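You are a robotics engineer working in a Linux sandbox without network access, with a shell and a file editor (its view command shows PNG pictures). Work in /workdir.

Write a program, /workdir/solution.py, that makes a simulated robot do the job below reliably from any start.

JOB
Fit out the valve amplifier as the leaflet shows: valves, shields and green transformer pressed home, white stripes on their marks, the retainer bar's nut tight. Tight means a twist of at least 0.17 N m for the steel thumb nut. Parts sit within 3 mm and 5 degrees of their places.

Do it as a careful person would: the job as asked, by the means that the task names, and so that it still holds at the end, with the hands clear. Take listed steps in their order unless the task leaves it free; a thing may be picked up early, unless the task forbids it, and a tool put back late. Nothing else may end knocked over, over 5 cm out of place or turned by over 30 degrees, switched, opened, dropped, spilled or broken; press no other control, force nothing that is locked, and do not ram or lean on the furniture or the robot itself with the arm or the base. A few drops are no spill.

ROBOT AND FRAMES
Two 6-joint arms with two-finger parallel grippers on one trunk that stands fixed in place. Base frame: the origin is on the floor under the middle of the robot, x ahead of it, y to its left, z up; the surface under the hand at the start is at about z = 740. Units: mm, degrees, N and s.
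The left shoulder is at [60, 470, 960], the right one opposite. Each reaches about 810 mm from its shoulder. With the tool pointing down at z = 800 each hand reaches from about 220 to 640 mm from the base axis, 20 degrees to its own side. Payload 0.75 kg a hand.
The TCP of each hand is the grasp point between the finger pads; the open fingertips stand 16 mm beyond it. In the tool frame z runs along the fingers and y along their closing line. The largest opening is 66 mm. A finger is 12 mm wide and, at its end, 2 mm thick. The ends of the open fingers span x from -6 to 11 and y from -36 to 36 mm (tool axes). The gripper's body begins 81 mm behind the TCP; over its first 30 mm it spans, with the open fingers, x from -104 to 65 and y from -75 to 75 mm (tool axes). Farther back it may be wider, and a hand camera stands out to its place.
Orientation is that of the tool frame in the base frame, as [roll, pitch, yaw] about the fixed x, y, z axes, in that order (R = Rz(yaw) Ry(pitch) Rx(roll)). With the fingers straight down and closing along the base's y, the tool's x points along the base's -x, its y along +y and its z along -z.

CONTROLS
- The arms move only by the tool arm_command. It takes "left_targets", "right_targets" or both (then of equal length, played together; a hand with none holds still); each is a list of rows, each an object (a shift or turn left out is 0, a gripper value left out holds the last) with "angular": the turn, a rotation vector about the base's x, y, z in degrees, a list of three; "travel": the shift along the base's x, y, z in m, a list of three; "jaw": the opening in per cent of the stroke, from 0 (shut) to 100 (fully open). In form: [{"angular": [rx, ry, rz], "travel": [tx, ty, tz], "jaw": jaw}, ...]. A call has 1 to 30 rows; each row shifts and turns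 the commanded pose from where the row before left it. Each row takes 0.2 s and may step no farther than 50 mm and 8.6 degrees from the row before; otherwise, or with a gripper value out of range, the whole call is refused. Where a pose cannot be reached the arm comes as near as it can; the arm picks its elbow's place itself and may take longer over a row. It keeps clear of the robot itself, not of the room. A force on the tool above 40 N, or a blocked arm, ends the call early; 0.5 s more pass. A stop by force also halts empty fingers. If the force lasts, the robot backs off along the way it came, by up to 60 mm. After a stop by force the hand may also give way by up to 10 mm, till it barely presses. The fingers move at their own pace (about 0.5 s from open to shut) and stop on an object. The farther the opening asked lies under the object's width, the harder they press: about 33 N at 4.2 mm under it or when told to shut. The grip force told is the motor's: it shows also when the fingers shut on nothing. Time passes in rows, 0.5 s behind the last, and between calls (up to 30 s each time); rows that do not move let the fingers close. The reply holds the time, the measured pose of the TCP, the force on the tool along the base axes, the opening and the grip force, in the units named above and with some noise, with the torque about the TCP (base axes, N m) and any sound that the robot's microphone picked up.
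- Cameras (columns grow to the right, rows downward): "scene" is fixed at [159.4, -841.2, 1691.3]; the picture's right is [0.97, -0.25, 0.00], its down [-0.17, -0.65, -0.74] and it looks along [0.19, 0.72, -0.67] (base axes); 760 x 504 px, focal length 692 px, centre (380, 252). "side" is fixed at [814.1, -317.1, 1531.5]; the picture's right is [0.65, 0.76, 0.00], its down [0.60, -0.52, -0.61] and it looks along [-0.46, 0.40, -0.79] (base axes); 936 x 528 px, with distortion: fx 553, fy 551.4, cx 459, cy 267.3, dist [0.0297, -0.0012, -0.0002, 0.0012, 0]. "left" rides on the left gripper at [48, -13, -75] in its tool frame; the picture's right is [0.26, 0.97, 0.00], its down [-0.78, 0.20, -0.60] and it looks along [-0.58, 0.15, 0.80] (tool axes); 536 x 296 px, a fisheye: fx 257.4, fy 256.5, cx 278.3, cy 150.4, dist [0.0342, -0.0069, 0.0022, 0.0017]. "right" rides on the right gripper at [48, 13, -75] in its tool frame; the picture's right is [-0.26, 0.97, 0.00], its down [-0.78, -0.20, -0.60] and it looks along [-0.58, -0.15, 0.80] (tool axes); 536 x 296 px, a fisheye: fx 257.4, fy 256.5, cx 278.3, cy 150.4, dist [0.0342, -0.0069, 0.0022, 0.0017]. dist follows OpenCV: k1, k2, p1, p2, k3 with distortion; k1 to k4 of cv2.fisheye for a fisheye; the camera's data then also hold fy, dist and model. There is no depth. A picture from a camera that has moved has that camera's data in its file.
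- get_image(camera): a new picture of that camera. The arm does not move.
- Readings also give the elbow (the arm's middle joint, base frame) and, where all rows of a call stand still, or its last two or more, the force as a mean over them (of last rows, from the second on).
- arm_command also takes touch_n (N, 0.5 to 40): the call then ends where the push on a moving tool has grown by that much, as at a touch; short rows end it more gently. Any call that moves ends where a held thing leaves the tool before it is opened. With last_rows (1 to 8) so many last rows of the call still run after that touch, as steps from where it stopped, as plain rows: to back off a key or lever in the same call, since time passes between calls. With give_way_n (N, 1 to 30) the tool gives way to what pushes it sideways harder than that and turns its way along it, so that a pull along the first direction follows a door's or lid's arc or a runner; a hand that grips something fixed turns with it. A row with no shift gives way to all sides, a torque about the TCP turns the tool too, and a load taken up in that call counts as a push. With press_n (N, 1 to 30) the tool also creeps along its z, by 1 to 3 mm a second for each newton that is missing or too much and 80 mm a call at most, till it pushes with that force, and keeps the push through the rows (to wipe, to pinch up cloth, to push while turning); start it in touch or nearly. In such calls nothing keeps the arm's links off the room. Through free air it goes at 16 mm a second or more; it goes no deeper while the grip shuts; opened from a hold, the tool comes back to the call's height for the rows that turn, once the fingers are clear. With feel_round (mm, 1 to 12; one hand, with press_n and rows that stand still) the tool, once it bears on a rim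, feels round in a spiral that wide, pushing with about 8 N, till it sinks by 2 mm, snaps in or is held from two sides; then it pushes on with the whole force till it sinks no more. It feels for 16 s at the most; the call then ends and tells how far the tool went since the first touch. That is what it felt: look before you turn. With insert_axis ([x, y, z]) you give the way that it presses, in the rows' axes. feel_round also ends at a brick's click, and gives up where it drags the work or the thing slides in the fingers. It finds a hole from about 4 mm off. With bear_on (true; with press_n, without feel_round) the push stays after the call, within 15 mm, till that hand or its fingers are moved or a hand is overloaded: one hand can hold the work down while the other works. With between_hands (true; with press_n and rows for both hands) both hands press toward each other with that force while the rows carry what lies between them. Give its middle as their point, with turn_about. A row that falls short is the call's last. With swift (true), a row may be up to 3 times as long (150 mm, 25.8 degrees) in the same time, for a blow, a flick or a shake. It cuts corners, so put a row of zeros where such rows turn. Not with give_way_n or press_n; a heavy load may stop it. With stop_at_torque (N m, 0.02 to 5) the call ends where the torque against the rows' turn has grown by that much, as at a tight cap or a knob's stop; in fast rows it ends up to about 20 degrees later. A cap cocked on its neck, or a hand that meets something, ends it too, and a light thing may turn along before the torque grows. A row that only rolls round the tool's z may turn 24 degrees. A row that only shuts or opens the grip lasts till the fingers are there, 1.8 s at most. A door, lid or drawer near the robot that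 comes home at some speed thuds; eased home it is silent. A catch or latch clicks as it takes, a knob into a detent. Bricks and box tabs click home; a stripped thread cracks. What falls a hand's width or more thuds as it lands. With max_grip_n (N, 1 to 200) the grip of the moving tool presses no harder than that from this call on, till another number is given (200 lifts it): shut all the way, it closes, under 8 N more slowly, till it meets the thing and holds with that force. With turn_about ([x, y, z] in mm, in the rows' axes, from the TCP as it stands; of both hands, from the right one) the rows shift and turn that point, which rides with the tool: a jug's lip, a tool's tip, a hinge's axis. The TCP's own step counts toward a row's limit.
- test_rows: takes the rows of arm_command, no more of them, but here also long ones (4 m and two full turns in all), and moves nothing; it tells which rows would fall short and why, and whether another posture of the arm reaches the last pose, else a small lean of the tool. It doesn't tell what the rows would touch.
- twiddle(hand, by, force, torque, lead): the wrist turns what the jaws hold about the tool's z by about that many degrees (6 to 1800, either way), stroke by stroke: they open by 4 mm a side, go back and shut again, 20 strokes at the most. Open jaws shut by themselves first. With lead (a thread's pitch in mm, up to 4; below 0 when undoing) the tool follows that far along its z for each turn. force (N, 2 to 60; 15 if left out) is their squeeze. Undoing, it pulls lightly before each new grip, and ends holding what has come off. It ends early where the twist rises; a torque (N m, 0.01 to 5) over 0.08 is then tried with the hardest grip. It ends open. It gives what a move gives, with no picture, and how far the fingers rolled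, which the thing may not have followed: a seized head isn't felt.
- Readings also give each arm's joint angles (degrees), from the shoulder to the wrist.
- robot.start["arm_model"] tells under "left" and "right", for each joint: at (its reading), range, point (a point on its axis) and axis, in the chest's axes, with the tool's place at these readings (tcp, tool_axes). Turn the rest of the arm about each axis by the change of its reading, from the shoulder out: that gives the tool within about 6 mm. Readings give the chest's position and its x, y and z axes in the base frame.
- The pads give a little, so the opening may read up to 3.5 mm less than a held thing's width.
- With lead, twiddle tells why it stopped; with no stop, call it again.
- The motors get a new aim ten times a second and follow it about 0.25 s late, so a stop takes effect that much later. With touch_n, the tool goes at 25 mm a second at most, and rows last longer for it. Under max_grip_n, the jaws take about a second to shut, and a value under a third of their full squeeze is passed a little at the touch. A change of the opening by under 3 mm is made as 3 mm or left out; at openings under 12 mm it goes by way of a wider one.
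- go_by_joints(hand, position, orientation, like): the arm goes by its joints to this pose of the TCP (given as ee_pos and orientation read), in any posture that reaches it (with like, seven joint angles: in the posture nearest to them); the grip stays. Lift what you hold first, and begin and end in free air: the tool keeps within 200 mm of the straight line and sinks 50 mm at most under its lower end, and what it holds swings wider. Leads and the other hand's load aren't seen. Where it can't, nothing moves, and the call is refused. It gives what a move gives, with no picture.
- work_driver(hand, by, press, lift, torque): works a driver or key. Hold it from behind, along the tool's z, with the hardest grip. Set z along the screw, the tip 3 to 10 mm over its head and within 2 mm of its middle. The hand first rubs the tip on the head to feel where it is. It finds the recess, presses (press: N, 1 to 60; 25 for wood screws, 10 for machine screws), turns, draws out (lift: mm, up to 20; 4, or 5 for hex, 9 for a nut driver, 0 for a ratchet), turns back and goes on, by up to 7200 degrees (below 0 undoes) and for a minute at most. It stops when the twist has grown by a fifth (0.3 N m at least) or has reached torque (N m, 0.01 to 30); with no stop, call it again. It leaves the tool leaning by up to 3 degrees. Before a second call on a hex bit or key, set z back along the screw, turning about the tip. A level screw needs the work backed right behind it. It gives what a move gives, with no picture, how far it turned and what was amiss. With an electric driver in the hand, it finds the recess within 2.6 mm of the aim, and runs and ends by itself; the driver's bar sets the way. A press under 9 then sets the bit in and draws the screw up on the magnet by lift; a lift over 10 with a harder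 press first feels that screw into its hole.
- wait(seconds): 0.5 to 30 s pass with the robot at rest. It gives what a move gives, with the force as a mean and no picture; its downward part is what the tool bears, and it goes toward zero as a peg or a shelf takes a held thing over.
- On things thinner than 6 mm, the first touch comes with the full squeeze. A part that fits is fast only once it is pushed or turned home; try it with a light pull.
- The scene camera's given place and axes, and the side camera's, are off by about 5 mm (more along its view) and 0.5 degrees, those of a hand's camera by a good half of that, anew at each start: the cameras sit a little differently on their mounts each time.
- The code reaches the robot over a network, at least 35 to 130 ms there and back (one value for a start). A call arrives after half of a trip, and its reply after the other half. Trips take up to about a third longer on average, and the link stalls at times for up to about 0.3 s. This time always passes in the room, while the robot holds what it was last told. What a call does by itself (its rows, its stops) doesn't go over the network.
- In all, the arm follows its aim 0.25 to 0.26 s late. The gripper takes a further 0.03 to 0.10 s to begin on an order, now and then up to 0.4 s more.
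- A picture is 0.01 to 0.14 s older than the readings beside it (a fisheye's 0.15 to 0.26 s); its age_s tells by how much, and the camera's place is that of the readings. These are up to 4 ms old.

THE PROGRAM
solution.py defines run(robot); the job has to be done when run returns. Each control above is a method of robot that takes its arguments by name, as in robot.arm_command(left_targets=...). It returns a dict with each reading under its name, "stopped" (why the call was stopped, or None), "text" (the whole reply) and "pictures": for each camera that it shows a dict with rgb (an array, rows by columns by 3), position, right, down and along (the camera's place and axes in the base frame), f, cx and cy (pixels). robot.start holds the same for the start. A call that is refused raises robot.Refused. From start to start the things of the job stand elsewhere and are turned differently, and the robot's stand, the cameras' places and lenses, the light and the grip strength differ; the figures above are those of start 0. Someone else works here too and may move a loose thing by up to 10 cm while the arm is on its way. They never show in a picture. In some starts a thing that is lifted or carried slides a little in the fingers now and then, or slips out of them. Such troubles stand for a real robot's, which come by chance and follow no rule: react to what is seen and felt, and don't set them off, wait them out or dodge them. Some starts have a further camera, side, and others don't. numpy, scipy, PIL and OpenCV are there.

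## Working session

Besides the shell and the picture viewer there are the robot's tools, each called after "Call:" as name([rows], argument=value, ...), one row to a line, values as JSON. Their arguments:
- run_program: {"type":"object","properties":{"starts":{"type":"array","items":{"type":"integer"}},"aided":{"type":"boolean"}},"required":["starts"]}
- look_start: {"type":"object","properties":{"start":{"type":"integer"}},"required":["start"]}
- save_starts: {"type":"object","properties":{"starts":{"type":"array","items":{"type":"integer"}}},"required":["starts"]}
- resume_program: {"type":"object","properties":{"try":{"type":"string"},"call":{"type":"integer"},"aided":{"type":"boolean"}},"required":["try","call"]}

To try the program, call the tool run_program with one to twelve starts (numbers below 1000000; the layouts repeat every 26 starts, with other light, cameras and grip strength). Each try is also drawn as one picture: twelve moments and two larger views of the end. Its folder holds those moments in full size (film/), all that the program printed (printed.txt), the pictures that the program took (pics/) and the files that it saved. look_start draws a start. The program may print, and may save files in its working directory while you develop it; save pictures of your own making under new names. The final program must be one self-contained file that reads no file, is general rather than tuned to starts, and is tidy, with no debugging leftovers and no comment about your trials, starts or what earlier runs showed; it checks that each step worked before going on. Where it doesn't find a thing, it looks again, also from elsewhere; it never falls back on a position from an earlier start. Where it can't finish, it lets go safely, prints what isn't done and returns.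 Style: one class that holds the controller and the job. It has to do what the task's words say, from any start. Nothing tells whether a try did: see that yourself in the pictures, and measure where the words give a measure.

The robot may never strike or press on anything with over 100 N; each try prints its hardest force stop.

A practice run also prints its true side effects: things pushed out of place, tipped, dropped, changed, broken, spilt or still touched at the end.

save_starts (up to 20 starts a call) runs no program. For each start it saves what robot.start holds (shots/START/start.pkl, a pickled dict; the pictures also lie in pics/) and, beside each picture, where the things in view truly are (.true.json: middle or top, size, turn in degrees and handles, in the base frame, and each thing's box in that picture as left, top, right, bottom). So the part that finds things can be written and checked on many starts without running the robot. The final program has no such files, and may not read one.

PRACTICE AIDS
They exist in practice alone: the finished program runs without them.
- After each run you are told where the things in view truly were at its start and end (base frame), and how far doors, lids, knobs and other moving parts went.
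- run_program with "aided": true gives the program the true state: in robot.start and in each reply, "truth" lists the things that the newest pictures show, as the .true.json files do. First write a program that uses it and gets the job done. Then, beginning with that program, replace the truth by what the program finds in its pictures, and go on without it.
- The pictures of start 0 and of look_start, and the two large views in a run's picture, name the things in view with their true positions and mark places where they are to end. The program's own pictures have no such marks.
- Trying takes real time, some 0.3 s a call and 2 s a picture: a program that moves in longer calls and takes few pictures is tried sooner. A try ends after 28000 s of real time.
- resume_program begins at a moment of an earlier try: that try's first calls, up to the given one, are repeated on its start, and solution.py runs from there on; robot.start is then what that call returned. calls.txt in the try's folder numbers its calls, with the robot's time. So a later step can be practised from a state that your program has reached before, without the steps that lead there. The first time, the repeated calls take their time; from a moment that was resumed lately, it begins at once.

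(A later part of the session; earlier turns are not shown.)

```bash
cd /workdir; ls; ls src dev; wc -l src/* dev/*.py; cat src/00_head* src/05_init*
```

```text
dev
pics
runs
shots
solution.py
src
start0
dev:
V.pkl
V2.pkl
ba1.py
ba2.py
ba3.py
ba_amp.py
base.py
build.py
cam.py
e1.py
e10.py
e11.py
e12.py
e13.py
e2.py
e3.py
e4.py
e5.py
e6.py
e7.py
e8.py
e9.py
feas.py
fr.py
fr2.py
fr3.py
harness.py
lib.py
mont.py
ortho.py
plot.py
reach.py
sag.py
survey.py
survey.txt
sweep.py
t_amp.py
tips.py
tips2.py
tq.py
v1.png
v2.png
views.py

src:
00_head.py
05_init.py
10_arm.py
20_see.py
30_amp.py
40_survey.py
50_plan.py
60_grasp.py
   105 src/00_head.py
    12 src/05_init.py
   246 src/10_arm.py
   150 src/20_see.py
   185 src/30_amp.py
    49 src/40_survey.py
    88 src/50_plan.py
    56 src/60_grasp.py
    50 dev/ba1.py
    37 dev/ba2.py
    37 dev/ba3.py
    43 dev/ba_amp.py
    59 dev/base.py
     7 dev/build.py
    25 dev/cam.py
     7 dev/e1.py
    15 dev/e10.py
    21 dev/e11.py
    16 dev/e12.py
    22 dev/e13.py
    13 dev/e2.py
    22 dev/e3.py
    20 dev/e4.py
    17 dev/e5.py
     9 dev/e6.py
    14 dev/e7.py
    13 dev/e8.py
    14 dev/e9.py
    37 dev/feas.py
    20 dev/fr.py
    17 dev/fr2.py
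    13 dev/fr3.py
   163 dev/harness.py
    37 dev/lib.py
    14 dev/mont.py
    26 dev/ortho.py
    14 dev/plot.py
    15 dev/reach.py
    29 dev/sag.py
    11 dev/survey.py
    24 dev/sweep.py
    24 dev/t_amp.py
    19 dev/tips.py
    50 dev/tips2.py
    25 dev/tq.py
     4 dev/views.py
  1894 total
"""Fits out the valve amplifier with two soft arms and their hand cameras.

Lengths are in mm, angles in degrees.  The arms are calibrated on the amplifier
itself, and all places are kept in that calibrated frame.
"""
from types import SimpleNamespace as Record

import cv2
import numpy as np
from scipy.spatial.transform import Rotation

SIDES = ("left", "right")
UP = np.array([0.0, 0.0, 1.0])
TABLE = 740.0

# The arms: link lengths, joint ranges, friction band (half, degrees), stiffness (N m a degree),
# sag (degrees for each m of the hand's lever) and the middle of the pads in the tool frame.
UPPER_ARM, FOREARM, HAND, ELBOW_BEND = 305.94, 300.0, 200.0, 11.31
JOINT_LOW = np.array([-170.0, -100.0, 20.0, -168.0, -100.0, -168.0])
JOINT_HIGH = np.array([170.0, 68.0, 172.0, 168.0, 122.0, 168.0])
FRICTION = np.array([0.14, 1.02, 0.41, 0.17, 0.18, 0.17])
STIFFNESS = np.array([2.5, 2.6, 6.0, 0.6, 0.8, 0.5])
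SHOULDER_ZERO = 0.3
SAG = np.array([0.0, 2.06, 0.57, 3.0, 2.6, 0.0])
PAD = np.array([3.0, 0.0, 6.0])
STROKE = 66.0

# Outline of a fingertip as its camera sees it, in tool axes, y from the pad.
FINGER_OUTLINE = np.array([[13.7, 14.45, -12.0], [7.7, 3.45, 16.0], [7.7, 0.0, 16.0], [-1.5, 0.0, 16.0], [-14.6, 3.6, -20.0]])
# Cross sections of a finger: z, x from and to, y from and to.
FINGER_SECTIONS = np.array([[16, -2, 10, 0, 2], [0, -8, 12, 1, 8], [-20, -17, 17, 3, 18], [-45, -27, 29, 5, 25], [-66, -20, 20, 6, 25]], float)
# The rest of the hand as boxes: x, y and z from and to.
HAND_BOXES = [(-20, 20, -76, 76, -95, -68), (-38, 20, -27, 27, -130, -95), (-112, -55, -30, 30, -130, -90), (-55, -38, -20, 20, -130, -105),
              (20, 62, -24, 24, -92, -70), (-30, 30, -30, 30, -215, -130)]

# The amplifier in its own frame: x along the rows of sockets, the marks point to -y.
DECK, DECK_HALF, RIM = 790.0, np.array([111.7, 74.5]), 802.0
SOCKETS = {"green": [(80.0, -41.0)], "large": [(74.0, 41.0), (0.0, 41.0)], "small": [(26.0, -41.0), (-26.0, -41.0), (-78.0, -41.0)]}
RINGS = {"green": (9.8, 17.5), "large": (9.8, 17.5), "small": (6.3, 11.7)}
POST, POST_SHOULDER, POST_TOP = (37.0, 41.0), 884.0, 905.0
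MAINS, MAINS_HALF, MAINS_TOP = (-77.0, 41.0), (31.0, 28.0), 850.0

# The parts: radius, height, where the pads may take them (along the heading, above the foot),
# how far along the fingers, and the height of the foot at home.
SHAPES = {
    "small": Record(radius=10.4, height=56.0, grips=[(0, 26), (0, 33), (0, 40)], depth=6.0, home=795.5),
    "large": Record(radius=16.5, height=95.0, grips=[(0, 44), (0, 57), (0, 70)], depth=6.0, home=791.5),
    "green": Record(radius=16.5, height=61.0, grips=[(0, 30), (0, 41), (0, 52)], depth=6.0, home=791.5),
    "shield": Record(radius=14.0, height=66.0, grips=[(0, 32), (0, 44), (0, 56)], depth=6.0, home=790.0),
    "bar": Record(radius=17.0, height=8.0, grips=[(0, 5), (-18, 5), (-36, 5)], depth=12.0, home=POST_SHOULDER),
    "nut": Record(radius=12.0, height=14.0, grips=[(0, 10.0)], depth=12.0, home=POST_SHOULDER + 8.0),
}
BAR_HALF = 56.0
LEANS = np.arange(-60.0, 76.0, 5.0)


class Trouble(Exception):
    """A step did not work out; the message says which."""


def spin(axis, angle):
    """Rotation matrix about the x (0), y (1) or z (2) axis; angle may be an array."""
    angle = np.radians(angle)
    i, j = (axis + 1) % 3, (axis + 2) % 3
    matrix = np.zeros(np.shape(angle) + (3, 3))
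    matrix[..., axis, axis] = 1.0
    matrix[..., i, i] = matrix[..., j, j] = np.cos(angle)
    matrix[..., j, i] = np.sin(angle)
    matrix[..., i, j] = -np.sin(angle)
    return matrix


def twist(vector):
    return cv2.Rodrigues(np.radians(np.asarray(vector, float)))[0]


def untwist(matrix):
    return Rotation.from_matrix(matrix).as_rotvec(degrees=True)


def attitude(heading, lean):
    """Tool axes with the fingers level with each other, pointing `lean` away from straight down."""
    return spin(2, heading) @ spin(1, -np.asarray(lean, float)) @ np.diag([-1.0, 1.0, -1.0])


def wrap(angle):
    return (angle + 180.0) % 360.0 - 180.0


def unit(vectors):
    return vectors / (np.linalg.norm(vectors, axis=-1, keepdims=True) + 1e-12)


def bearing(vector):
    return np.degrees(np.arctan2(vector[..., 1], vector[..., 0]))


def compass(angle):
    angle = np.radians(angle)
    return np.stack([np.cos(angle), np.sin(angle), np.zeros_like(angle)], -1)


class Fitter:
    """The controller and the job."""

    def __init__(self, robot):
        self.robot = robot
        self.arms = {side: self.make_arm(side) for side in SIDES}
        self.take_readings(robot.start)
        self.middle = 0.0
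        self.amp = None
        self.sightings = []
        self.parts, self.fixtures, self.back = [], [], 700.0
        self.body = self.body_cloud()
        for arm in self.arms.values():
            arm.grey = np.full(3, 140.0, np.float32)
```

```bash
cd /workdir; cat src/10_arm*
```

```text
    # ---------------------------------------------------------------- kinematics

    def make_arm(self, side):
        return Record(side=side, sign=-1.0 if side == "left" else 1.0,
                      shoulder=np.array([60.0, 470.0 if side == "left" else -470.0, 960.0]),
                      error=np.zeros(15), mount=None, tips=[], slid=np.zeros(6), aim=None, joints=None, gap=STROKE, holds=None)

    @staticmethod
    def forward(arm, joints):
        """Tool place and axes, and a point and the axis of each joint."""
        axes, place, points, directions = np.eye(3), arm.shoulder, [], []
        links = ((0, 0, 0), (60.0, 0, 300.0), (0, 0, FOREARM), (0, 0, 0), (0, 0, 0), (0, 0, HAND))
        for angle, axis, link in zip(joints, (2, 1, 1, 2, 1, 2), links):
            sign = arm.sign if axis == 2 else 1.0
            points.append(place)
            directions.append(sign * axes[:, axis])
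            axes = axes @ spin(axis, sign * angle)
            place = place + axes @ link
        return place, axes, np.array(points), np.array(directions)

    @staticmethod
    def inverse(arm, place, axes, near=None):
        """Joint angles for one tool pose or many, with the wrist turned as `near` has it, and the stretch."""
        wrist = place - axes[..., 2] * HAND - arm.shoulder
        stretch = np.linalg.norm(wrist, axis=-1)
        span = np.minimum(stretch, UPPER_ARM + FOREARM - 0.01)
        lift = np.degrees(np.arccos((UPPER_ARM ** 2 + span ** 2 - FOREARM ** 2) / (2 * UPPER_ARM * span)))
        bend = np.degrees(np.arccos((span ** 2 - UPPER_ARM ** 2 - FOREARM ** 2) / (2 * UPPER_ARM * FOREARM)))
        shoulder = np.degrees(np.arccos(wrist[..., 2] / stretch)) - lift - ELBOW_BEND
        elbow = bend + ELBOW_BEND
        rest = np.swapaxes(spin(2, bearing(wrist)) @ spin(1, shoulder + elbow), -1, -2) @ axes
        roll = arm.sign * bearing(rest[..., 2])
        pitch = np.degrees(np.arccos(np.clip(rest[..., 2, 2], -1, 1)))
        turn = arm.sign * np.degrees(np.arctan2(rest[..., 2, 1], -rest[..., 2, 0]))
        flip = np.abs(wrap(roll - (0.0 if near is None else near[3]))) > (135.0 if near is None else 90.0)
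        joints = [arm.sign * bearing(wrist), shoulder, elbow, wrap(roll + 180 * flip), np.where(flip, -pitch, pitch), wrap(turn + 180 * flip)]
        return np.stack(joints, -1), stretch

    def levers(self, arm, joints):
        """How far the weight of the hand bears on the shoulder, elbow and wrist, in m beyond the usual."""
        place, _, points, directions = self.forward(arm, joints)
        lever = -np.cross(directions, place - points)[:, 2] / 1000.0
        return lever[[1, 2, 4]] - (0.55, 0.35, 0.08)

    def offsets(self, arm, joints):
        """What the joints truly stand at, less what they read."""
        offsets = arm.error[:6].copy()
        offsets[[1, 2, 4]] += arm.error[6:9] * self.levers(arm, joints)
        return offsets

    def tool_pose(self, arm, joints=None):
        joints = arm.joints if joints is None else joints
        return self.forward(arm, joints + self.offsets(arm, joints))[:2]

    def joints_for(self, arm, place, axes, near=None):
        joints = self.inverse(arm, place, axes, near)[0]
        return joints - self.offsets(arm, joints - arm.error[:6])

    # ---------------------------------------------------------------- motion

    def take_readings(self, reply):
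        for arm in self.arms.values():
            read = np.delete(np.array(reply[arm.side + "_joint angles"], float), 2)
            axes = Rotation.from_euler("xyz", reply[arm.side + "_orientation"], degrees=True).as_matrix()
            fine = self.inverse(arm, np.array(reply[arm.side + "_ee_pos"], float), axes, read)[0]
            arm.joints = fine if np.abs(fine - read).max() < 2.0 else read
            arm.gap = reply[arm.side + "_gripper_width"]
            arm.aim = arm.joints if arm.aim is None else arm.aim
        self.reply = reply

    def commanded(self, arm, aim):
        """The pose to ask for, so that the joints aim at these angles in spite of their sag."""
        place, axes, points, directions = self.forward(arm, aim)
        sag = -SAG * np.cross(directions, place - 80.0 * axes[:, 2] - points)[:, 2] / 1000.0
        sag[1] -= 1.78 * np.cross(directions[1], points[2] - points[1])[2] / 1000.0
        return self.forward(arm, aim - sag)[:2]

    def send(self, arm, aims, jaw=None, rest=0, **options):
        """Carries the motors' aim through these joint angles; tells why the arm stopped early, if so."""
        rows, aim = [], arm.aim
        before = self.commanded(arm, aim)
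        for aim in aims:
            after = self.commanded(arm, aim)
            shift, turn = after[0] - before[0], untwist(after[1] @ before[1].T)
            parts = int(max(np.linalg.norm(shift) / 49.0, np.linalg.norm(turn) / 8.5)) + 1
            rows += [{"travel": (shift / parts / 1000.0).tolist(), "angular": (turn / parts).tolist()} for _ in range(parts)]
            before, arm.slid = after, np.zeros(6)
        rows += [{"travel": [0.0, 0.0, 0.0]} for _ in range(rest)]
        if jaw is not None:
            rows[0]["jaw"] = float(np.clip(100.0 * jaw / STROKE, 0.0, 100.0))
        for first in range(0, len(rows), 30):
            self.take_readings(self.robot.arm_command(**{arm.side + "_targets": rows[first:first + 30]}, **options))
            if self.reply["stopped"]:
                arm.aim = arm.joints
                return self.reply["stopped"]
        arm.aim = aim
        return None

    def follow(self, arm, path, **options):
        """Moves through these joint angles in free air, leading each joint by its friction."""
        start = last = arm.joints
        lead = np.where(arm.slid != 0, arm.slid, np.clip(arm.aim - start, -FRICTION, FRICTION))
        arm.aim, aims = start + lead, []
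        for joints in path:
            moves = np.abs(joints - last) > (0.02, 0.06, 0.06, 0.06, 0.06, 0.1)
            lead = np.where(moves, np.sign(joints - last) * FRICTION, lead)
            last = np.where(moves, joints, last)
            aims.append(last + lead)
        stopped = self.send(arm, aims, **options)
        if stopped:
            raise Trouble(f"the {arm.side} arm was stopped: {stopped}")
        arm.slid = lead * ((np.abs(arm.joints - start) > 0.3) & (np.sign(arm.joints - start) == np.sign(lead)))

    def straight(self, arm, place, axes, step=20.0, start=None):
        """Joint angles along a straight line of the tool."""
        joints = arm.joints if start is None else start
        here, now = self.tool_pose(arm, joints)
        turn = untwist(axes @ now.T)
        count = int(max(np.linalg.norm(place - here) / step, np.linalg.norm(turn) / 6.0)) + 1
        path = []
        for share in np.arange(1, count + 1) / count:
            joints = self.joints_for(arm, here + share * (place - here), twist(share * turn) @ now, joints)
            path.append(joints)
        return path

    def swing(self, arm, goal, start=None):
        """Joint angles from here to a goal, all joints together, easing in and out."""
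        start = arm.joints if start is None else start
        way = np.linalg.norm(self.forward(arm, goal)[0] - self.forward(arm, start)[0])
        count = int(max(way / 35.0, np.max(np.abs(goal - start) / (5, 5, 7, 10, 7, 9)))) + 2
        shares = np.arange(1, count + 1) / count
        return [start + (goal - start) * share for share in shares - 0.06 * np.sin(2 * np.pi * shares)]

    def move(self, arm, place, axes, step=20.0, **options):
        self.follow(arm, self.straight(arm, place, axes, step), **options)

    def spot(self, arm, point=PAD):
        """Where a point of the tool frame is now."""
        place, axes = self.tool_pose(arm)
        return place + axes @ point

    def slopes(self, arm, spot):
        """How far a spot that rides with the hand goes for a degree of each joint."""
        _, _, points, directions = self.forward(arm, arm.joints + self.offsets(arm, arm.joints))
        return np.radians(np.cross(directions, spot - points).T)

    def fine_change(self, arm, spot, shift):
        """Joint changes that shift a spot a little, with the sticky elbow held still."""
        slopes = self.slopes(arm, spot) * (1, 1, 0, 1, 1, 0)
        return np.linalg.solve(slopes.T @ slopes + np.diag([0.05, 0.05, 1, 0.2, 0.05, 1]), slopes.T @ shift)

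    def settle(self, arm, point, goal, within=0.5, height=1.5):
        """Brings a point of the tool frame to rest at a goal in free air."""
        for _ in range(7):
            place, axes = self.tool_pose(arm)
            miss = goal - place - axes @ point
            if np.hypot(*miss[:2]) < within and abs(miss[2]) < height:
                return
            if np.linalg.norm(miss) > 5.0:
                self.move(arm, place + miss, axes, 8.0, rest=2)
            else:
                self.follow(arm, [arm.joints + self.fine_change(arm, goal, miss * (1, 1, abs(miss[2]) > 0.7 * height))], rest=1)

    def set_jaw(self, arm, gap, rest=3):
        self.send(arm, [], jaw=gap, rest=rest)

    def orbit(self, arm, centre, angle, rise=0.0):
        """Joint angles that carry the hand round an upright axis."""
        joints, path = arm.joints, []
        place, axes = self.tool_pose(arm)
        count = int(abs(angle) / 6.0) + 1
        for share in np.arange(1, count + 1) / count:
            turn = spin(2, angle * share)
            joints = self.joints_for(arm, centre + turn @ (place - centre) + rise * share * UP, turn @ axes, joints)
            path.append(joints)
        return path

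    # ---------------------------------------------------------------- touch

    def bearing_on(self, arm, spot, joints, force):
        """The aim at which the arm, held at these angles, pushes down on a spot with this force."""
        torques = np.degrees(self.slopes(arm, spot)).T @ (-UP * force) / 1000.0
        return joints + torques / STIFFNESS + FRICTION * (0, 1, 0, 0, 0, 0)

    def relax(self, arm):
        self.send(arm, [arm.joints], rest=1)

    def lower(self, arm, point, goal, axes):
        """Lets a point of the hand down to just over a goal in stages; tells whether nothing held it up."""
        while self.spot(arm, point)[2] > goal[2] + 5.0:
            stage = np.append(goal[:2], max(self.spot(arm, point)[2] - 15.0, goal[2] + 2.5))
            self.move(arm, stage - axes @ point, axes, 6.0, rest=2)
            if self.spot(arm, point)[2] > stage[2] + 5.0:
                self.relax(arm)
                return False
        return True

    def feel_shoulder(self, arm):
        """Takes from the shoulder's torque how far it trails its aim."""
        place, axes, points, directions = self.forward(arm, arm.joints)
        force = np.array(self.reply.get(arm.side + "_mean force") or self.reply[arm.side + "_force"], float)
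        torque = self.reply[arm.side + "_torque"] + np.cross(place - HAND * axes[:, 2] - points[1], force) / 1000.0
        arm.aim = arm.aim.copy()
        arm.aim[1] = arm.joints[1] + (SHOULDER_ZERO - torque @ directions[1]) / STIFFNESS[1]

    def touch_down(self, arm, point, goal):
        """Lets a point of the hand sink toward a goal with a light push at most; gives the height that is left."""
        for _ in range(8):
            here = self.spot(arm, point)
            if here[2] < goal[2] + 0.5:
                break
            self.feel_shoulder(arm)
            change = self.fine_change(arm, here, np.append(np.clip(goal - here, -1.5, 1.5)[:2], -4.0))
            lead = np.where(np.abs(change) > 0.02, np.sign(change) * FRICTION, np.clip(arm.aim - arm.joints, -FRICTION, FRICTION))
            lead[2] = arm.aim[2] - arm.joints[2]
            self.send(arm, [arm.joints + change + lead], rest=2)
            if here[2] - self.spot(arm, point)[2] < 0.6:
                break
        return self.spot(arm, point)[2] - goal[2]

    def seek(self, arm, point, goal, drop, widest=4.5):
        """Slides a lightly pressed point round a goal in a widening spiral; tells whether it sank by `drop`."""
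        here = self.spot(arm, point)
        base, bias = arm.joints + self.fine_change(arm, here, (goal - here) * (1, 1, 0) - 2.0 * UP), np.zeros(3)
        for first in range(1, int(10 * widest) - 8, 4):
            if self.spot(arm, point)[2] < goal[2] - drop:
                return True
            steps = np.arange(first, first + 4.0)
            spots = (0.8 + 0.1 * steps)[:, None] * compass(30.0 * steps)
            changes = [self.fine_change(arm, here, spot + bias) for spot in spots]
            self.send(arm, [self.bearing_on(arm, here, base + change + 0.8 * np.sign(change) * FRICTION * (1, 0, 0, 1, 1, 0), 2.0) for change in changes])
            bias = np.clip(bias + 0.4 * (goal + spots[-1] - self.spot(arm, point)) * (1, 1, 0), -3.0, 3.0)
        return self.spot(arm, point)[2] < goal[2] - drop

    def press(self, arm, point, home):
        """Pushes straight down ever harder till the part snaps in; tells whether it did."""
        snapped = False
        base = arm.joints
        for force in (6.0, 10.0, 13.0, 16.0, 19.0, 22.0, 25.0, 28.0):
            stopped = self.send(arm, [self.bearing_on(arm, home, base, force)], rest=2)
            snapped = "snap" in self.reply["text"]
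            miss = self.spot(arm, point) - home
            if snapped or stopped or miss[2] < -6.0 or np.hypot(*miss[:2]) > 7.0:
                break
        self.relax(arm)
        return snapped or "snap" in self.reply["text"]
```

```bash
cd /workdir; cat src/20_see* src/30_amp* src/40_survey*
```

```text
    # ---------------------------------------------------------------- pictures

    def look(self, arm):
        return self.make_view(arm, self.robot.get_image(camera=arm.side)["pictures"][arm.side])

    def make_view(self, arm, picture):
        left, _, right = np.linalg.svd(np.array([picture[key] for key in ("right", "down", "along")], float).T)
        place, axes = self.forward(arm, arm.joints)[:2]
        rgb = cv2.GaussianBlur(picture["rgb"].astype(np.float32), (0, 0), 0.6)
        view = Record(arm=arm, joints=arm.joints.copy(), gap=arm.gap, rgb=rgb, layers={},
                      mount=((np.array(picture["position"], float) - place) @ axes, axes.T @ left @ right),
                      focal=np.array([picture["f"], picture.get("fy", picture["f"])]),
                      centre=np.array([picture["cx"], picture["cy"]]) - 0.5, lens=np.array(picture["dist"], float))
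        arm.mount = arm.mount or view.mount
        self.place_view(view)
        return view

    @staticmethod
    def mounted(arm, mount=None):
        """Place and axes of a hand's camera in its tool frame."""
        place, axes = mount or arm.mount
        return place + axes @ arm.error[9:12], axes @ twist(arm.error[12:15])

    def place_view(self, view):
        view.tool = self.tool_pose(view.arm, view.joints)
        place, axes = self.mounted(view.arm, view.mount)
        view.place, view.axes = view.tool[0] + view.tool[1] @ place, view.tool[1] @ axes

    @staticmethod
    def project(view, points, pose=None):
        place, axes = pose or (view.place, view.axes)
        seen = (points - place) @ axes
        off_axis = np.hypot(seen[..., 0], seen[..., 1]) + 1e-9
        angle = np.arctan2(off_axis, seen[..., 2])
        square, k = np.minimum(angle * angle, 2.0), view.lens
        bent = angle * (1 + square * (k[0] + square * (k[1] + square * (k[2] + square * k[3]))))
        return seen[..., :2] * (bent / off_axis)[..., None] * view.focal + view.centre

    @staticmethod
    def rays(view, pixels):
        flat = (np.asarray(pixels, float) - view.centre) / view.focal
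        angle = bent = np.linalg.norm(flat, axis=-1) + 1e-12
        for _ in range(6):
            square, k = angle * angle, view.lens
            angle = bent / (1 + square * (k[0] + square * (k[1] + square * (k[2] + square * k[3]))))
        return np.concatenate([flat * (np.sin(angle) / bent)[..., None], np.cos(angle)[..., None]], -1) @ view.axes.T

    def on_level(self, view, pixels, height):
        rays = self.rays(view, pixels)
        return view.place + rays * ((height - view.place[2]) / np.minimum(rays[..., 2:], -0.05))

    @staticmethod
    def sample(image, pixels):
        """Reads a picture between its pixels; outside of it all is zero."""
        flat = np.clip(pixels, -9.0, 9999.0).astype(np.float32).reshape(-1, 2)
        padded = np.concatenate([flat, np.zeros((-len(flat) % 512 or 512, 2), np.float32)]).reshape(-1, 512, 2)
        values = cv2.remap(image, padded, None, cv2.INTER_LINEAR).reshape((-1,) + image.shape[2:])
        return values[:len(flat)].reshape(pixels.shape[:-1] + image.shape[2:])

    @staticmethod
    def finger_points(gap, sections=FINGER_SECTIONS):
        """Corners of both fingers' cross sections in the tool frame."""
        one = np.array([[x, gap / 2 + y, z] for z, x0, x1, y0, y1 in sections for x in (x0, x1) for y in (y0, y1)])
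        return one, one * (1, -1, 1)

    def open_area(self, view):
        """One where the picture shows the room, zero on the fingers and outside of the lens."""
        mask = np.ones(view.rgb.shape[:2], np.uint8)
        for finger in self.finger_points(view.gap):
            corners = self.project(view, finger, self.mounted(view.arm, view.mount))
            for first in range(0, len(corners) - 4, 4):
                cv2.fillConvexPoly(mask, cv2.convexHull(np.rint(corners[first:first + 8]).astype(np.int32)), 0)
        rows, columns = np.indices(mask.shape)
        mask[np.hypot(columns - view.centre[0], rows - view.centre[1]) > 1.04 * view.focal[0]] = 0
        return cv2.erode(mask, np.ones((5, 5), np.uint8), borderValue=0).astype(np.float32)

    def layer(self, view, name):
        """A picture's colour measures, with the table's grey taken as white of brightness one."""
        if name not in view.layers:
            if name == "open":
                value = self.open_area(view)
            elif name == "colour":
                value = view.rgb / self.table_colour(view)
            else:
                red, green, blue = cv2.split(self.layer(view, "colour"))
                total = red + green + blue + 0.15
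                value = {"light": lambda: total / 3.15,
                         "white": lambda: np.minimum(np.minimum(red, green), blue),
                         "red": lambda: 3.0 * (red - green - 1.5 * np.maximum(green - blue, 0.0)) / total,
                         "green": lambda: 3.0 * (green - red - np.maximum(blue - 0.8 * green, 0.0)) / total,
                         "warm": lambda: 3.0 * (red - blue) / total}[name]()
            view.layers[name] = value
        return view.layers[name]

    def table_colour(self, view):
        """The commonest greyish colour among the pixels that look at the bench."""
        rows, columns = np.mgrid[0:view.rgb.shape[0]:4, 0:view.rgb.shape[1]:4]
        spots = self.on_level(view, np.stack([columns, rows], -1), TABLE)
        colours = view.rgb[::4, ::4]
        usable = (self.layer(view, "open")[::4, ::4] > 0) & (np.ptp(colours, axis=2) < 0.36 * colours.max(2)) & (colours.max(2) > 50)
        bench = usable & (spots[..., 0] > 245) & (spots[..., 0] < 650) & (np.abs(spots[..., 1] - self.middle) < 215)
        if bench.sum() < 300:
            return view.arm.grey
        colours = colours[bench]
        logs = np.log(colours)
        tint = np.column_stack([logs[:, 1] / 0.2, (logs[:, 0] - logs[:, 2]) / 0.05, (logs[:, 0] - logs[:, 1]) / 0.04])
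        seeds = tint[::len(tint) // 60]
        alike = np.linalg.norm(tint - seeds[:, None], axis=2) < 1.2
        view.arm.grey = np.median(colours[alike[alike.sum(1).argmax()]], axis=0)
        return view.arm.grey

    def find_edges(self, image, pixels, normals, reach, least):
        """Along each normal, where the picture falls most steeply; and whether it does so clearly."""
        steps = np.arange(-reach - 1.0, reach + 1.01, 0.5)
        profile = self.sample(image, pixels[:, None] + steps[:, None] * normals[:, None])
        fall = profile[:, :-2] - profile[:, 2:]
        steps = steps[1:-1]
        best = np.clip(np.argmax(fall * np.exp(-0.4 * (steps / reach) ** 2), axis=1), 1, len(steps) - 2)
        before, peak, after = (fall[np.arange(len(best)), best + shift] for shift in (-1, 0, 1))
        fine = np.clip(0.5 * (before - after) / np.minimum(before - 2 * peak + after, -1e-6), -1, 1)
        return pixels + normals * (steps[best] + 0.5 * fine)[:, None], (peak > least) & (peak >= 0.93 * np.maximum(before, after))

    def trace(self, view, points, outward, name, least, reach, pose=None, masked=True):
        """Finds the edges that belong to outline points, on which a layer falls in the outward direction."""
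        along, across = outward
        pixels = self.project(view, points, pose)
        tangents = unit(self.project(view, points + 0.1 * along, pose) - pixels)
        normals = tangents[:, ::-1] * (1, -1)
        normals *= np.sign(np.sum(normals * (self.project(view, points + 0.1 * across, pose) - pixels), axis=1))[:, None]
        image = self.layer(view, name.lstrip("-"))
        found, clear = self.find_edges(-image if name[0] == "-" else image, pixels, normals, reach, least)
        usable = self.layer(view, "open") if masked else np.ones_like(image)
        shown = self.sample(usable, pixels) > 0.99
        return found, normals, clear & shown & (self.sample(usable, found + normals) > 0.99), shown

    @staticmethod
    def adjust(misfit, start, mean, spread, noise, rounds=3):
        """Robust least squares with a prior; gives the values, the data's information and the misfits."""
        values = np.array(start, float)
        for _ in range(rounds):
            misses = misfit(values)
            slopes = np.column_stack([(misfit(values + step) - misses) / 0.01 for step in 0.01 * np.eye(len(values))])
            change = np.zeros(len(values))
            for _ in range(4):
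                weights = 1.0 / (noise ** 2 + (misses + slopes @ change) ** 2 / 2.0)
                information = slopes.T @ (slopes * weights[:, None])
                change = np.linalg.solve(information + np.diag(spread ** -2.0), (mean - values) / spread ** 2 - slopes.T @ (weights * misses))
            values = values + change
        return values, information, misfit(values)

    # ---------------------------------------------------------------- the amplifier and the calibration

    def on_amp(self, x, y, z, amp=None):
        place, axes = amp or self.amp
        return place + axes @ (x, y, z - DECK)

    def amp_solids(self, amp=None):
        """Rows of x, y, yaw, half length, half width, corner radius and top."""
        yaw = bearing((amp or self.amp)[1][:, 0])
        shapes = [((0, 1), *DECK_HALF, 0, DECK), (MAINS, *MAINS_HALF, 0, MAINS_TOP), (POST, 0, 0, 5.0, POST_SHOULDER), (POST, 0, 0, 3.0, POST_TOP)]
        shapes += [(spot, 0, 0, RINGS[kind][1], RIM) for kind, spots in SOCKETS.items() for spot in spots]
        return np.array([[*self.on_amp(*spot, DECK, amp)[:2], yaw, *rest] for spot, *rest in shapes])

    @staticmethod
    def distance(points, solids):
        """From each point to the nearest of the solids, which all stand on the bench."""
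        nearest = np.full(points.shape[:-1], 99.0)
        for x, y, yaw, half_x, half_y, radius, top in solids:
            dx, dy, above = points[..., 0] - x, points[..., 1] - y, points[..., 2] - top
            if half_x or half_y:
                cos, sin = compass(yaw)[:2]
                dx, dy = np.abs(dx * cos + dy * sin) - half_x, np.abs(dy * cos - dx * sin) - half_y
                aside = np.hypot(np.maximum(dx, 0), np.maximum(dy, 0)) + np.minimum(np.maximum(dx, dy), 0) - radius
            else:
                aside = np.sqrt(dx * dx + dy * dy) - radius
            outside = np.sqrt(np.maximum(aside, 0) ** 2 + np.maximum(above, 0) ** 2)
            nearest = np.minimum(nearest, outside + np.minimum(np.maximum(aside, above), 0))
        return nearest

    def in_sight(self, eye, points, solids, margin=0.5):
        way = unit(eye - points)
        steps = np.arange(7.0, 170.0, 4.0)
        return self.distance(points[..., None, :] + way[..., None, :] * steps[:, None], solids).min(-1) > margin

    @staticmethod
    def segment(start, end, count, across):
        start, end = np.array(start, float), np.array(end, float)
        points = start + np.linspace(0.12, 0.88, count)[:, None] * (end - start)
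        return points, np.tile(unit(end - start), (count, 1)), np.tile(np.array(across, float), (count, 1))

    @staticmethod
    def circle(centre, radius, count, outward=1.0):
        angles = np.arange(count) * 360.0 / count
        return np.array(centre, float) + radius * compass(angles), compass(angles + 90.0), outward * compass(angles)

    def amp_outline(self, eye):
        """Edges of the amplifier about the middle of its deck: points, along, outward, layer, least fall."""
        edges = []
        for kind, spots in SOCKETS.items():
            for x, y in spots:
                inner, outer = RINGS[kind]
                edges.append((*self.circle((x, y, RIM - DECK), outer, 20), "white", 0.1))
                edges.append((*self.circle((x, y, RIM - DECK), inner, 14, -1.0), "white", 0.1))
                for side in (-1, 1) if kind != "small" else ():
                    edges.append((*self.segment((x + 2.5 * side, y - 25, 0.2), (x + 2.5 * side, y - 35, 0.2), 4, (side, 0, 0)), "white", 0.1))
        for out in ((1, 0, 0), (-1, 0, 0), (0, 1, 0), (0, -1, 0)):
            middle, half = np.append(DECK_HALF, 0) * out + (0, 1, -1.8), np.append(DECK_HALF, 0) * (1 - np.abs(out))
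            facing = (eye - middle) @ out
            if facing < 0:
                edges.append((*self.segment(middle - 1.2 * half, middle + 1.2 * half, int(half.sum() / 3), out), "red", 0.08))
            elif facing > 25:
                middle = middle - 1.7 * np.array(out) - 2.1 * UP
                edges.append((*self.segment(middle - 1.2 * half, middle + 1.2 * half, int(half.sum() / 3), out), "light", 0.02))
        return edges

    def sight_amp(self, view, amp, spread, reaches, others=()):
        """Fits the amplifier's pose to one picture, starting from a guess."""
        def posed(values):
            return amp[0] + values[:3], twist(values[3:]) @ amp[1]

        values, information, share, count = np.zeros(6), np.zeros((6, 6)), 0.0, 0
        solids = np.vstack([self.amp_solids(amp)[1:], *others])
        edges = self.amp_outline((view.place - amp[0]) @ amp[1])
        free = self.in_sight(view.place, amp[0] + np.vstack([edge[0] for edge in edges]) @ amp[1].T, solids, 1.0)
        for reach in reaches:
            place, axes = posed(values)
            traces = [self.trace(view, place + points @ axes.T, (along @ axes.T, across @ axes.T), name, least, reach)
                      for points, along, across, name, least in edges]
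            found, normals, clear, shown = (np.concatenate(column) for column in zip(*traces))
            use = clear & free
            if use.sum() < 20:
                return Record(view=view, amp=amp, information=information * 0, share=0.0, count=0, expected=np.sum(shown & free))
            points, found, normals = np.vstack([edge[0] for edge in edges])[use], found[use], normals[use]

            def misfit(values):
                place, axes = posed(values)
                return np.sum((self.project(view, place + points @ axes.T) - found) * normals, axis=1)

            values, information, misses = self.adjust(misfit, values, np.zeros(6), np.repeat(spread, 3), 0.25 * reach, 2)
            count = np.sum(np.abs(misses) < 1.0)
            share = count / np.sum(shown & free)
        return Record(view=view, amp=posed(values), information=information, share=share, count=count, expected=np.sum(shown & free))

    def level_map(self, view, name, height, xs, ys):
        """A layer as it would lie on a level, rows along x and columns along y, and where it is seen."""
        spots = np.stack([*np.meshgrid(xs, ys, indexing="ij"), np.full((len(xs), len(ys)), height)], -1)
        pixels = self.project(view, spots)
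        return self.sample(self.layer(view, name), pixels), self.sample(self.layer(view, "open"), pixels)

    def search_amp(self, views):
        """The best match of the amplifier's plan anywhere on the bench."""
        xs, ys, near = np.arange(200.0, 800.0, 3.0), np.arange(-450.0, 450.0, 3.0), np.arange(-150.0, 151.0, 3.0)
        maps = np.zeros((len(xs), len(ys), 3), np.float32)
        for view in views:
            for index, (name, height, level, gain) in enumerate((("red", DECK, 0.3, 5.0), ("white", RIM, 1.1, 4.0), ("light", DECK + 20, 0.45, 6.0))):
                values, seen = self.level_map(view, name, height, xs, ys)
                maps[..., index] += np.clip((values - level) * gain, -1, 1) * seen
        best = (-np.inf, None)
        for yaw in np.arange(0.0, 360.0, 4.0):
            local = np.stack(np.meshgrid(near, near, indexing="ij"), -1) @ spin(2, yaw)[:2, :2]
            beyond = np.max(np.abs(local) - DECK_HALF, axis=-1)
            mains = np.max(np.abs(local - MAINS) - MAINS_HALF, axis=-1) < 0
            plan = np.zeros(local.shape[:2] + (3,), np.float32)
            plan[..., 0] = (beyond < 0) * ~mains - 1.5 * ((beyond > 0) & (beyond < 15))
            plan[..., 2] = -1.0 * mains
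            for kind, spots in SOCKETS.items():
                for spot in spots:
                    off = np.linalg.norm(local - spot, axis=-1) - RINGS[kind][1]
                    plan[off < 0, 0] = -1.0
                    plan[(off < 0) & (off > -6), 1] = 2.0
            _, score, _, (column, row) = cv2.minMaxLoc(cv2.matchTemplate(maps, plan, cv2.TM_CCORR))
            if score > best[0]:
                best = (score, (np.array([xs[row] + 150.0, ys[column] + 150.0, DECK]), spin(2, yaw)))
        return best[1]

    def sight_fingers(self, view):
        """Information on how the camera sits on the hand, from the outline of the open fingertips."""
        edges = []
        for side in (1, -1):
            corners = (FINGER_OUTLINE + (0, view.gap / 2, 0)) * (1, side, 1)
            edges += [self.segment(corners[0], corners[1], 10, (1, 0, 0)), self.segment(corners[2], corners[3], 6, (0, -side, 1)),
                      self.segment(corners[3], corners[4], 10, (-1, -side, 0))]
        points, along, across = (np.vstack(column) for column in zip(*edges))
        place, axes = view.mount

        def posed(values):
            return place + axes @ values[:3], axes @ twist(values[3:])

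        shifts = np.stack(np.meshgrid(np.arange(-7.0, 8), np.arange(-7.0, 8), np.arange(-12.0, 13, 2)), -1).reshape(-1, 3)
        normals = unit(self.project(view, points + across, view.mount) - self.project(view, points, view.mount))
        pixels = self.project(view, points - (shifts @ axes.T)[:, None], view.mount)
        light = np.log(self.layer(view, "light") + 0.1)
        contrast = np.clip(self.sample(light, pixels + 2 * normals) - self.sample(light, pixels - 2 * normals), -0.5, 0.8)
        values = np.append(shifts[contrast.sum(1).argmax()], np.zeros(3))
        for reach in (4, 2):
            found, normals, clear, _ = self.trace(view, points, (along, across), "-light", 0.05, reach, posed(values), False)
            values, information, misses = self.adjust(lambda values: np.sum((self.project(view, points, posed(values)) - found) * normals, axis=1) * clear,
                                                      values, np.zeros(6), np.array([2, 2, 4, 0.25, 0.25, 0.25]), 0.3)
        if np.sum(clear & (np.abs(misses) < 0.6)) >= 32:
            view.arm.tips.append((values, information))
            view.arm.error[9:] = values if len(view.arm.tips) == 1 else view.arm.error[9:]
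            view.layers.pop("open")
            self.place_view(view)

    @staticmethod
    def whitener(information, floor):
        """Matrix that turns a misfit into standard deviations, for data that also have this floor of noise."""
        return np.linalg.inv(np.linalg.cholesky(np.linalg.inv(information + 1e-6 * np.eye(6)) + np.diag(np.square(floor))))

    def add_sighting(self, sighting):
        view = sighting.view
        sighting.relative = ((sighting.amp[0] - view.place) @ view.axes, view.axes.T @ sighting.amp[1])
        sighting.weight = self.whitener(sighting.information, np.repeat([0.5, 0.12], 3))
        self.sightings.append(sighting)

    def calibrate(self):
        """Solves for the errors of both arms and the amplifier's pose from all sightings."""
        arms = list(self.arms.values())
        tips = [(arm, values, self.whitener(information, np.repeat([0.3, 0.1], 3))) for arm in arms for values, information in arm.tips]

        def misfit(values):
            arms[0].error, arms[1].error = values[:15].copy(), values[15:30].copy()
            self.amp = (np.append(values[30:32], DECK), spin(2, values[32]))
            misses = [weight @ (arm.error[9:] - seen) for arm, seen, weight in tips]
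            for sighting in self.sightings:
                view = sighting.view
                self.place_view(view)
                place, axes = view.place + view.axes @ sighting.relative[0], view.axes @ sighting.relative[1]
                misses.append(sighting.weight @ np.append(place - self.amp[0], np.degrees(cv2.Rodrigues(axes @ self.amp[1].T)[0])))
            return np.concatenate(misses)

        start = np.concatenate([arms[0].error, arms[1].error, self.amp[0][:2], [bearing(self.amp[1][:, 0])]])
        spread = np.concatenate([[0.8, 0.8, 0.8, 3, 3, 3, 1.5, 1.5, 1.5, 2, 2, 4, 0.25, 0.25, 0.25]] * 2 + [[100, 100, 30]])
        return self.adjust(misfit, start, np.append(np.zeros(30), start[30:]), spread, 1.0, 2)[2]


    # ---------------------------------------------------------------- the survey

    def park(self, arm):
        self.follow(arm, self.swing(arm, self.joints_for(arm, np.array([370.0, -430.0 * arm.sign, 1080.0]), attitude(0.0, 10.0), arm.joints)))

    def viewpoint(self, arm, target, heading, lean, distance):
        """Joint angles from which the camera has the target above the fingers, leaning no more than needed."""
        outward = bearing(target - arm.shoulder)
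        for share in np.linspace(0.0, 1.0, 21):
            axes = attitude(heading + share * wrap(outward - heading), lean + share * (45.0 - lean))
            place = target - axes @ (distance * unit(np.array([-0.36, 0.0, 1.0])) + (48.0, 0.0, -75.0))
            place[2] = max(place[2], 950.0)
            if self.inverse(arm, place, axes)[1] < 565.0:
                return self.joints_for(arm, place, axes)
        return None

    def visit(self, arm, target, heading, lean, distance):
        joints = self.viewpoint(arm, np.array(target, float), heading, lean, distance)
        if joints is None:
            return []
        self.follow(arm, self.swing(arm, joints), rest=2)
        return [self.look(arm)]

    def survey(self):
        """Looks the bench over with both hands, finds the amplifier and calibrates the arms on it."""
        views = []
        self.park(self.arms["right"])
        for arm in self.arms.values():
            for x, y in ((290, 220), (430, 220), (580, 200), (590, 10), (440, 20), (290, 10)):
                views += self.visit(arm, (x, -y * arm.sign, TABLE), 15.0 * arm.sign, -8.0, 330.0)
            own = [view for view in views if view.arm is arm]
            for view in own[::2]:
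                self.sight_fingers(view)
            self.amp = self.search_amp(own)
            outward = bearing(self.amp[0] - arm.shoulder)
            for turn, lean, distance in ((40, 0, 260), (30, 30, 230), (-30, 30, 230), (-50, 0, 260)):
                views += self.visit(arm, self.amp[0], outward - turn * arm.sign, lean, distance)
            self.park(arm)
            for view in (view for view in views if view.arm is arm):
                self.place_view(view)
                sighting = self.sight_amp(view, self.search_amp([view]), (10, 3), (6, 3, 2, 1.5))
                if sighting.share > 0.6 and sighting.count > 70 and np.linalg.norm(sighting.amp[0] - self.amp[0]) < 60:
                    self.add_sighting(sighting)
        self.calibrate()
        self.calibrate()
        for view in views:
            self.place_view(view)
        return views
```

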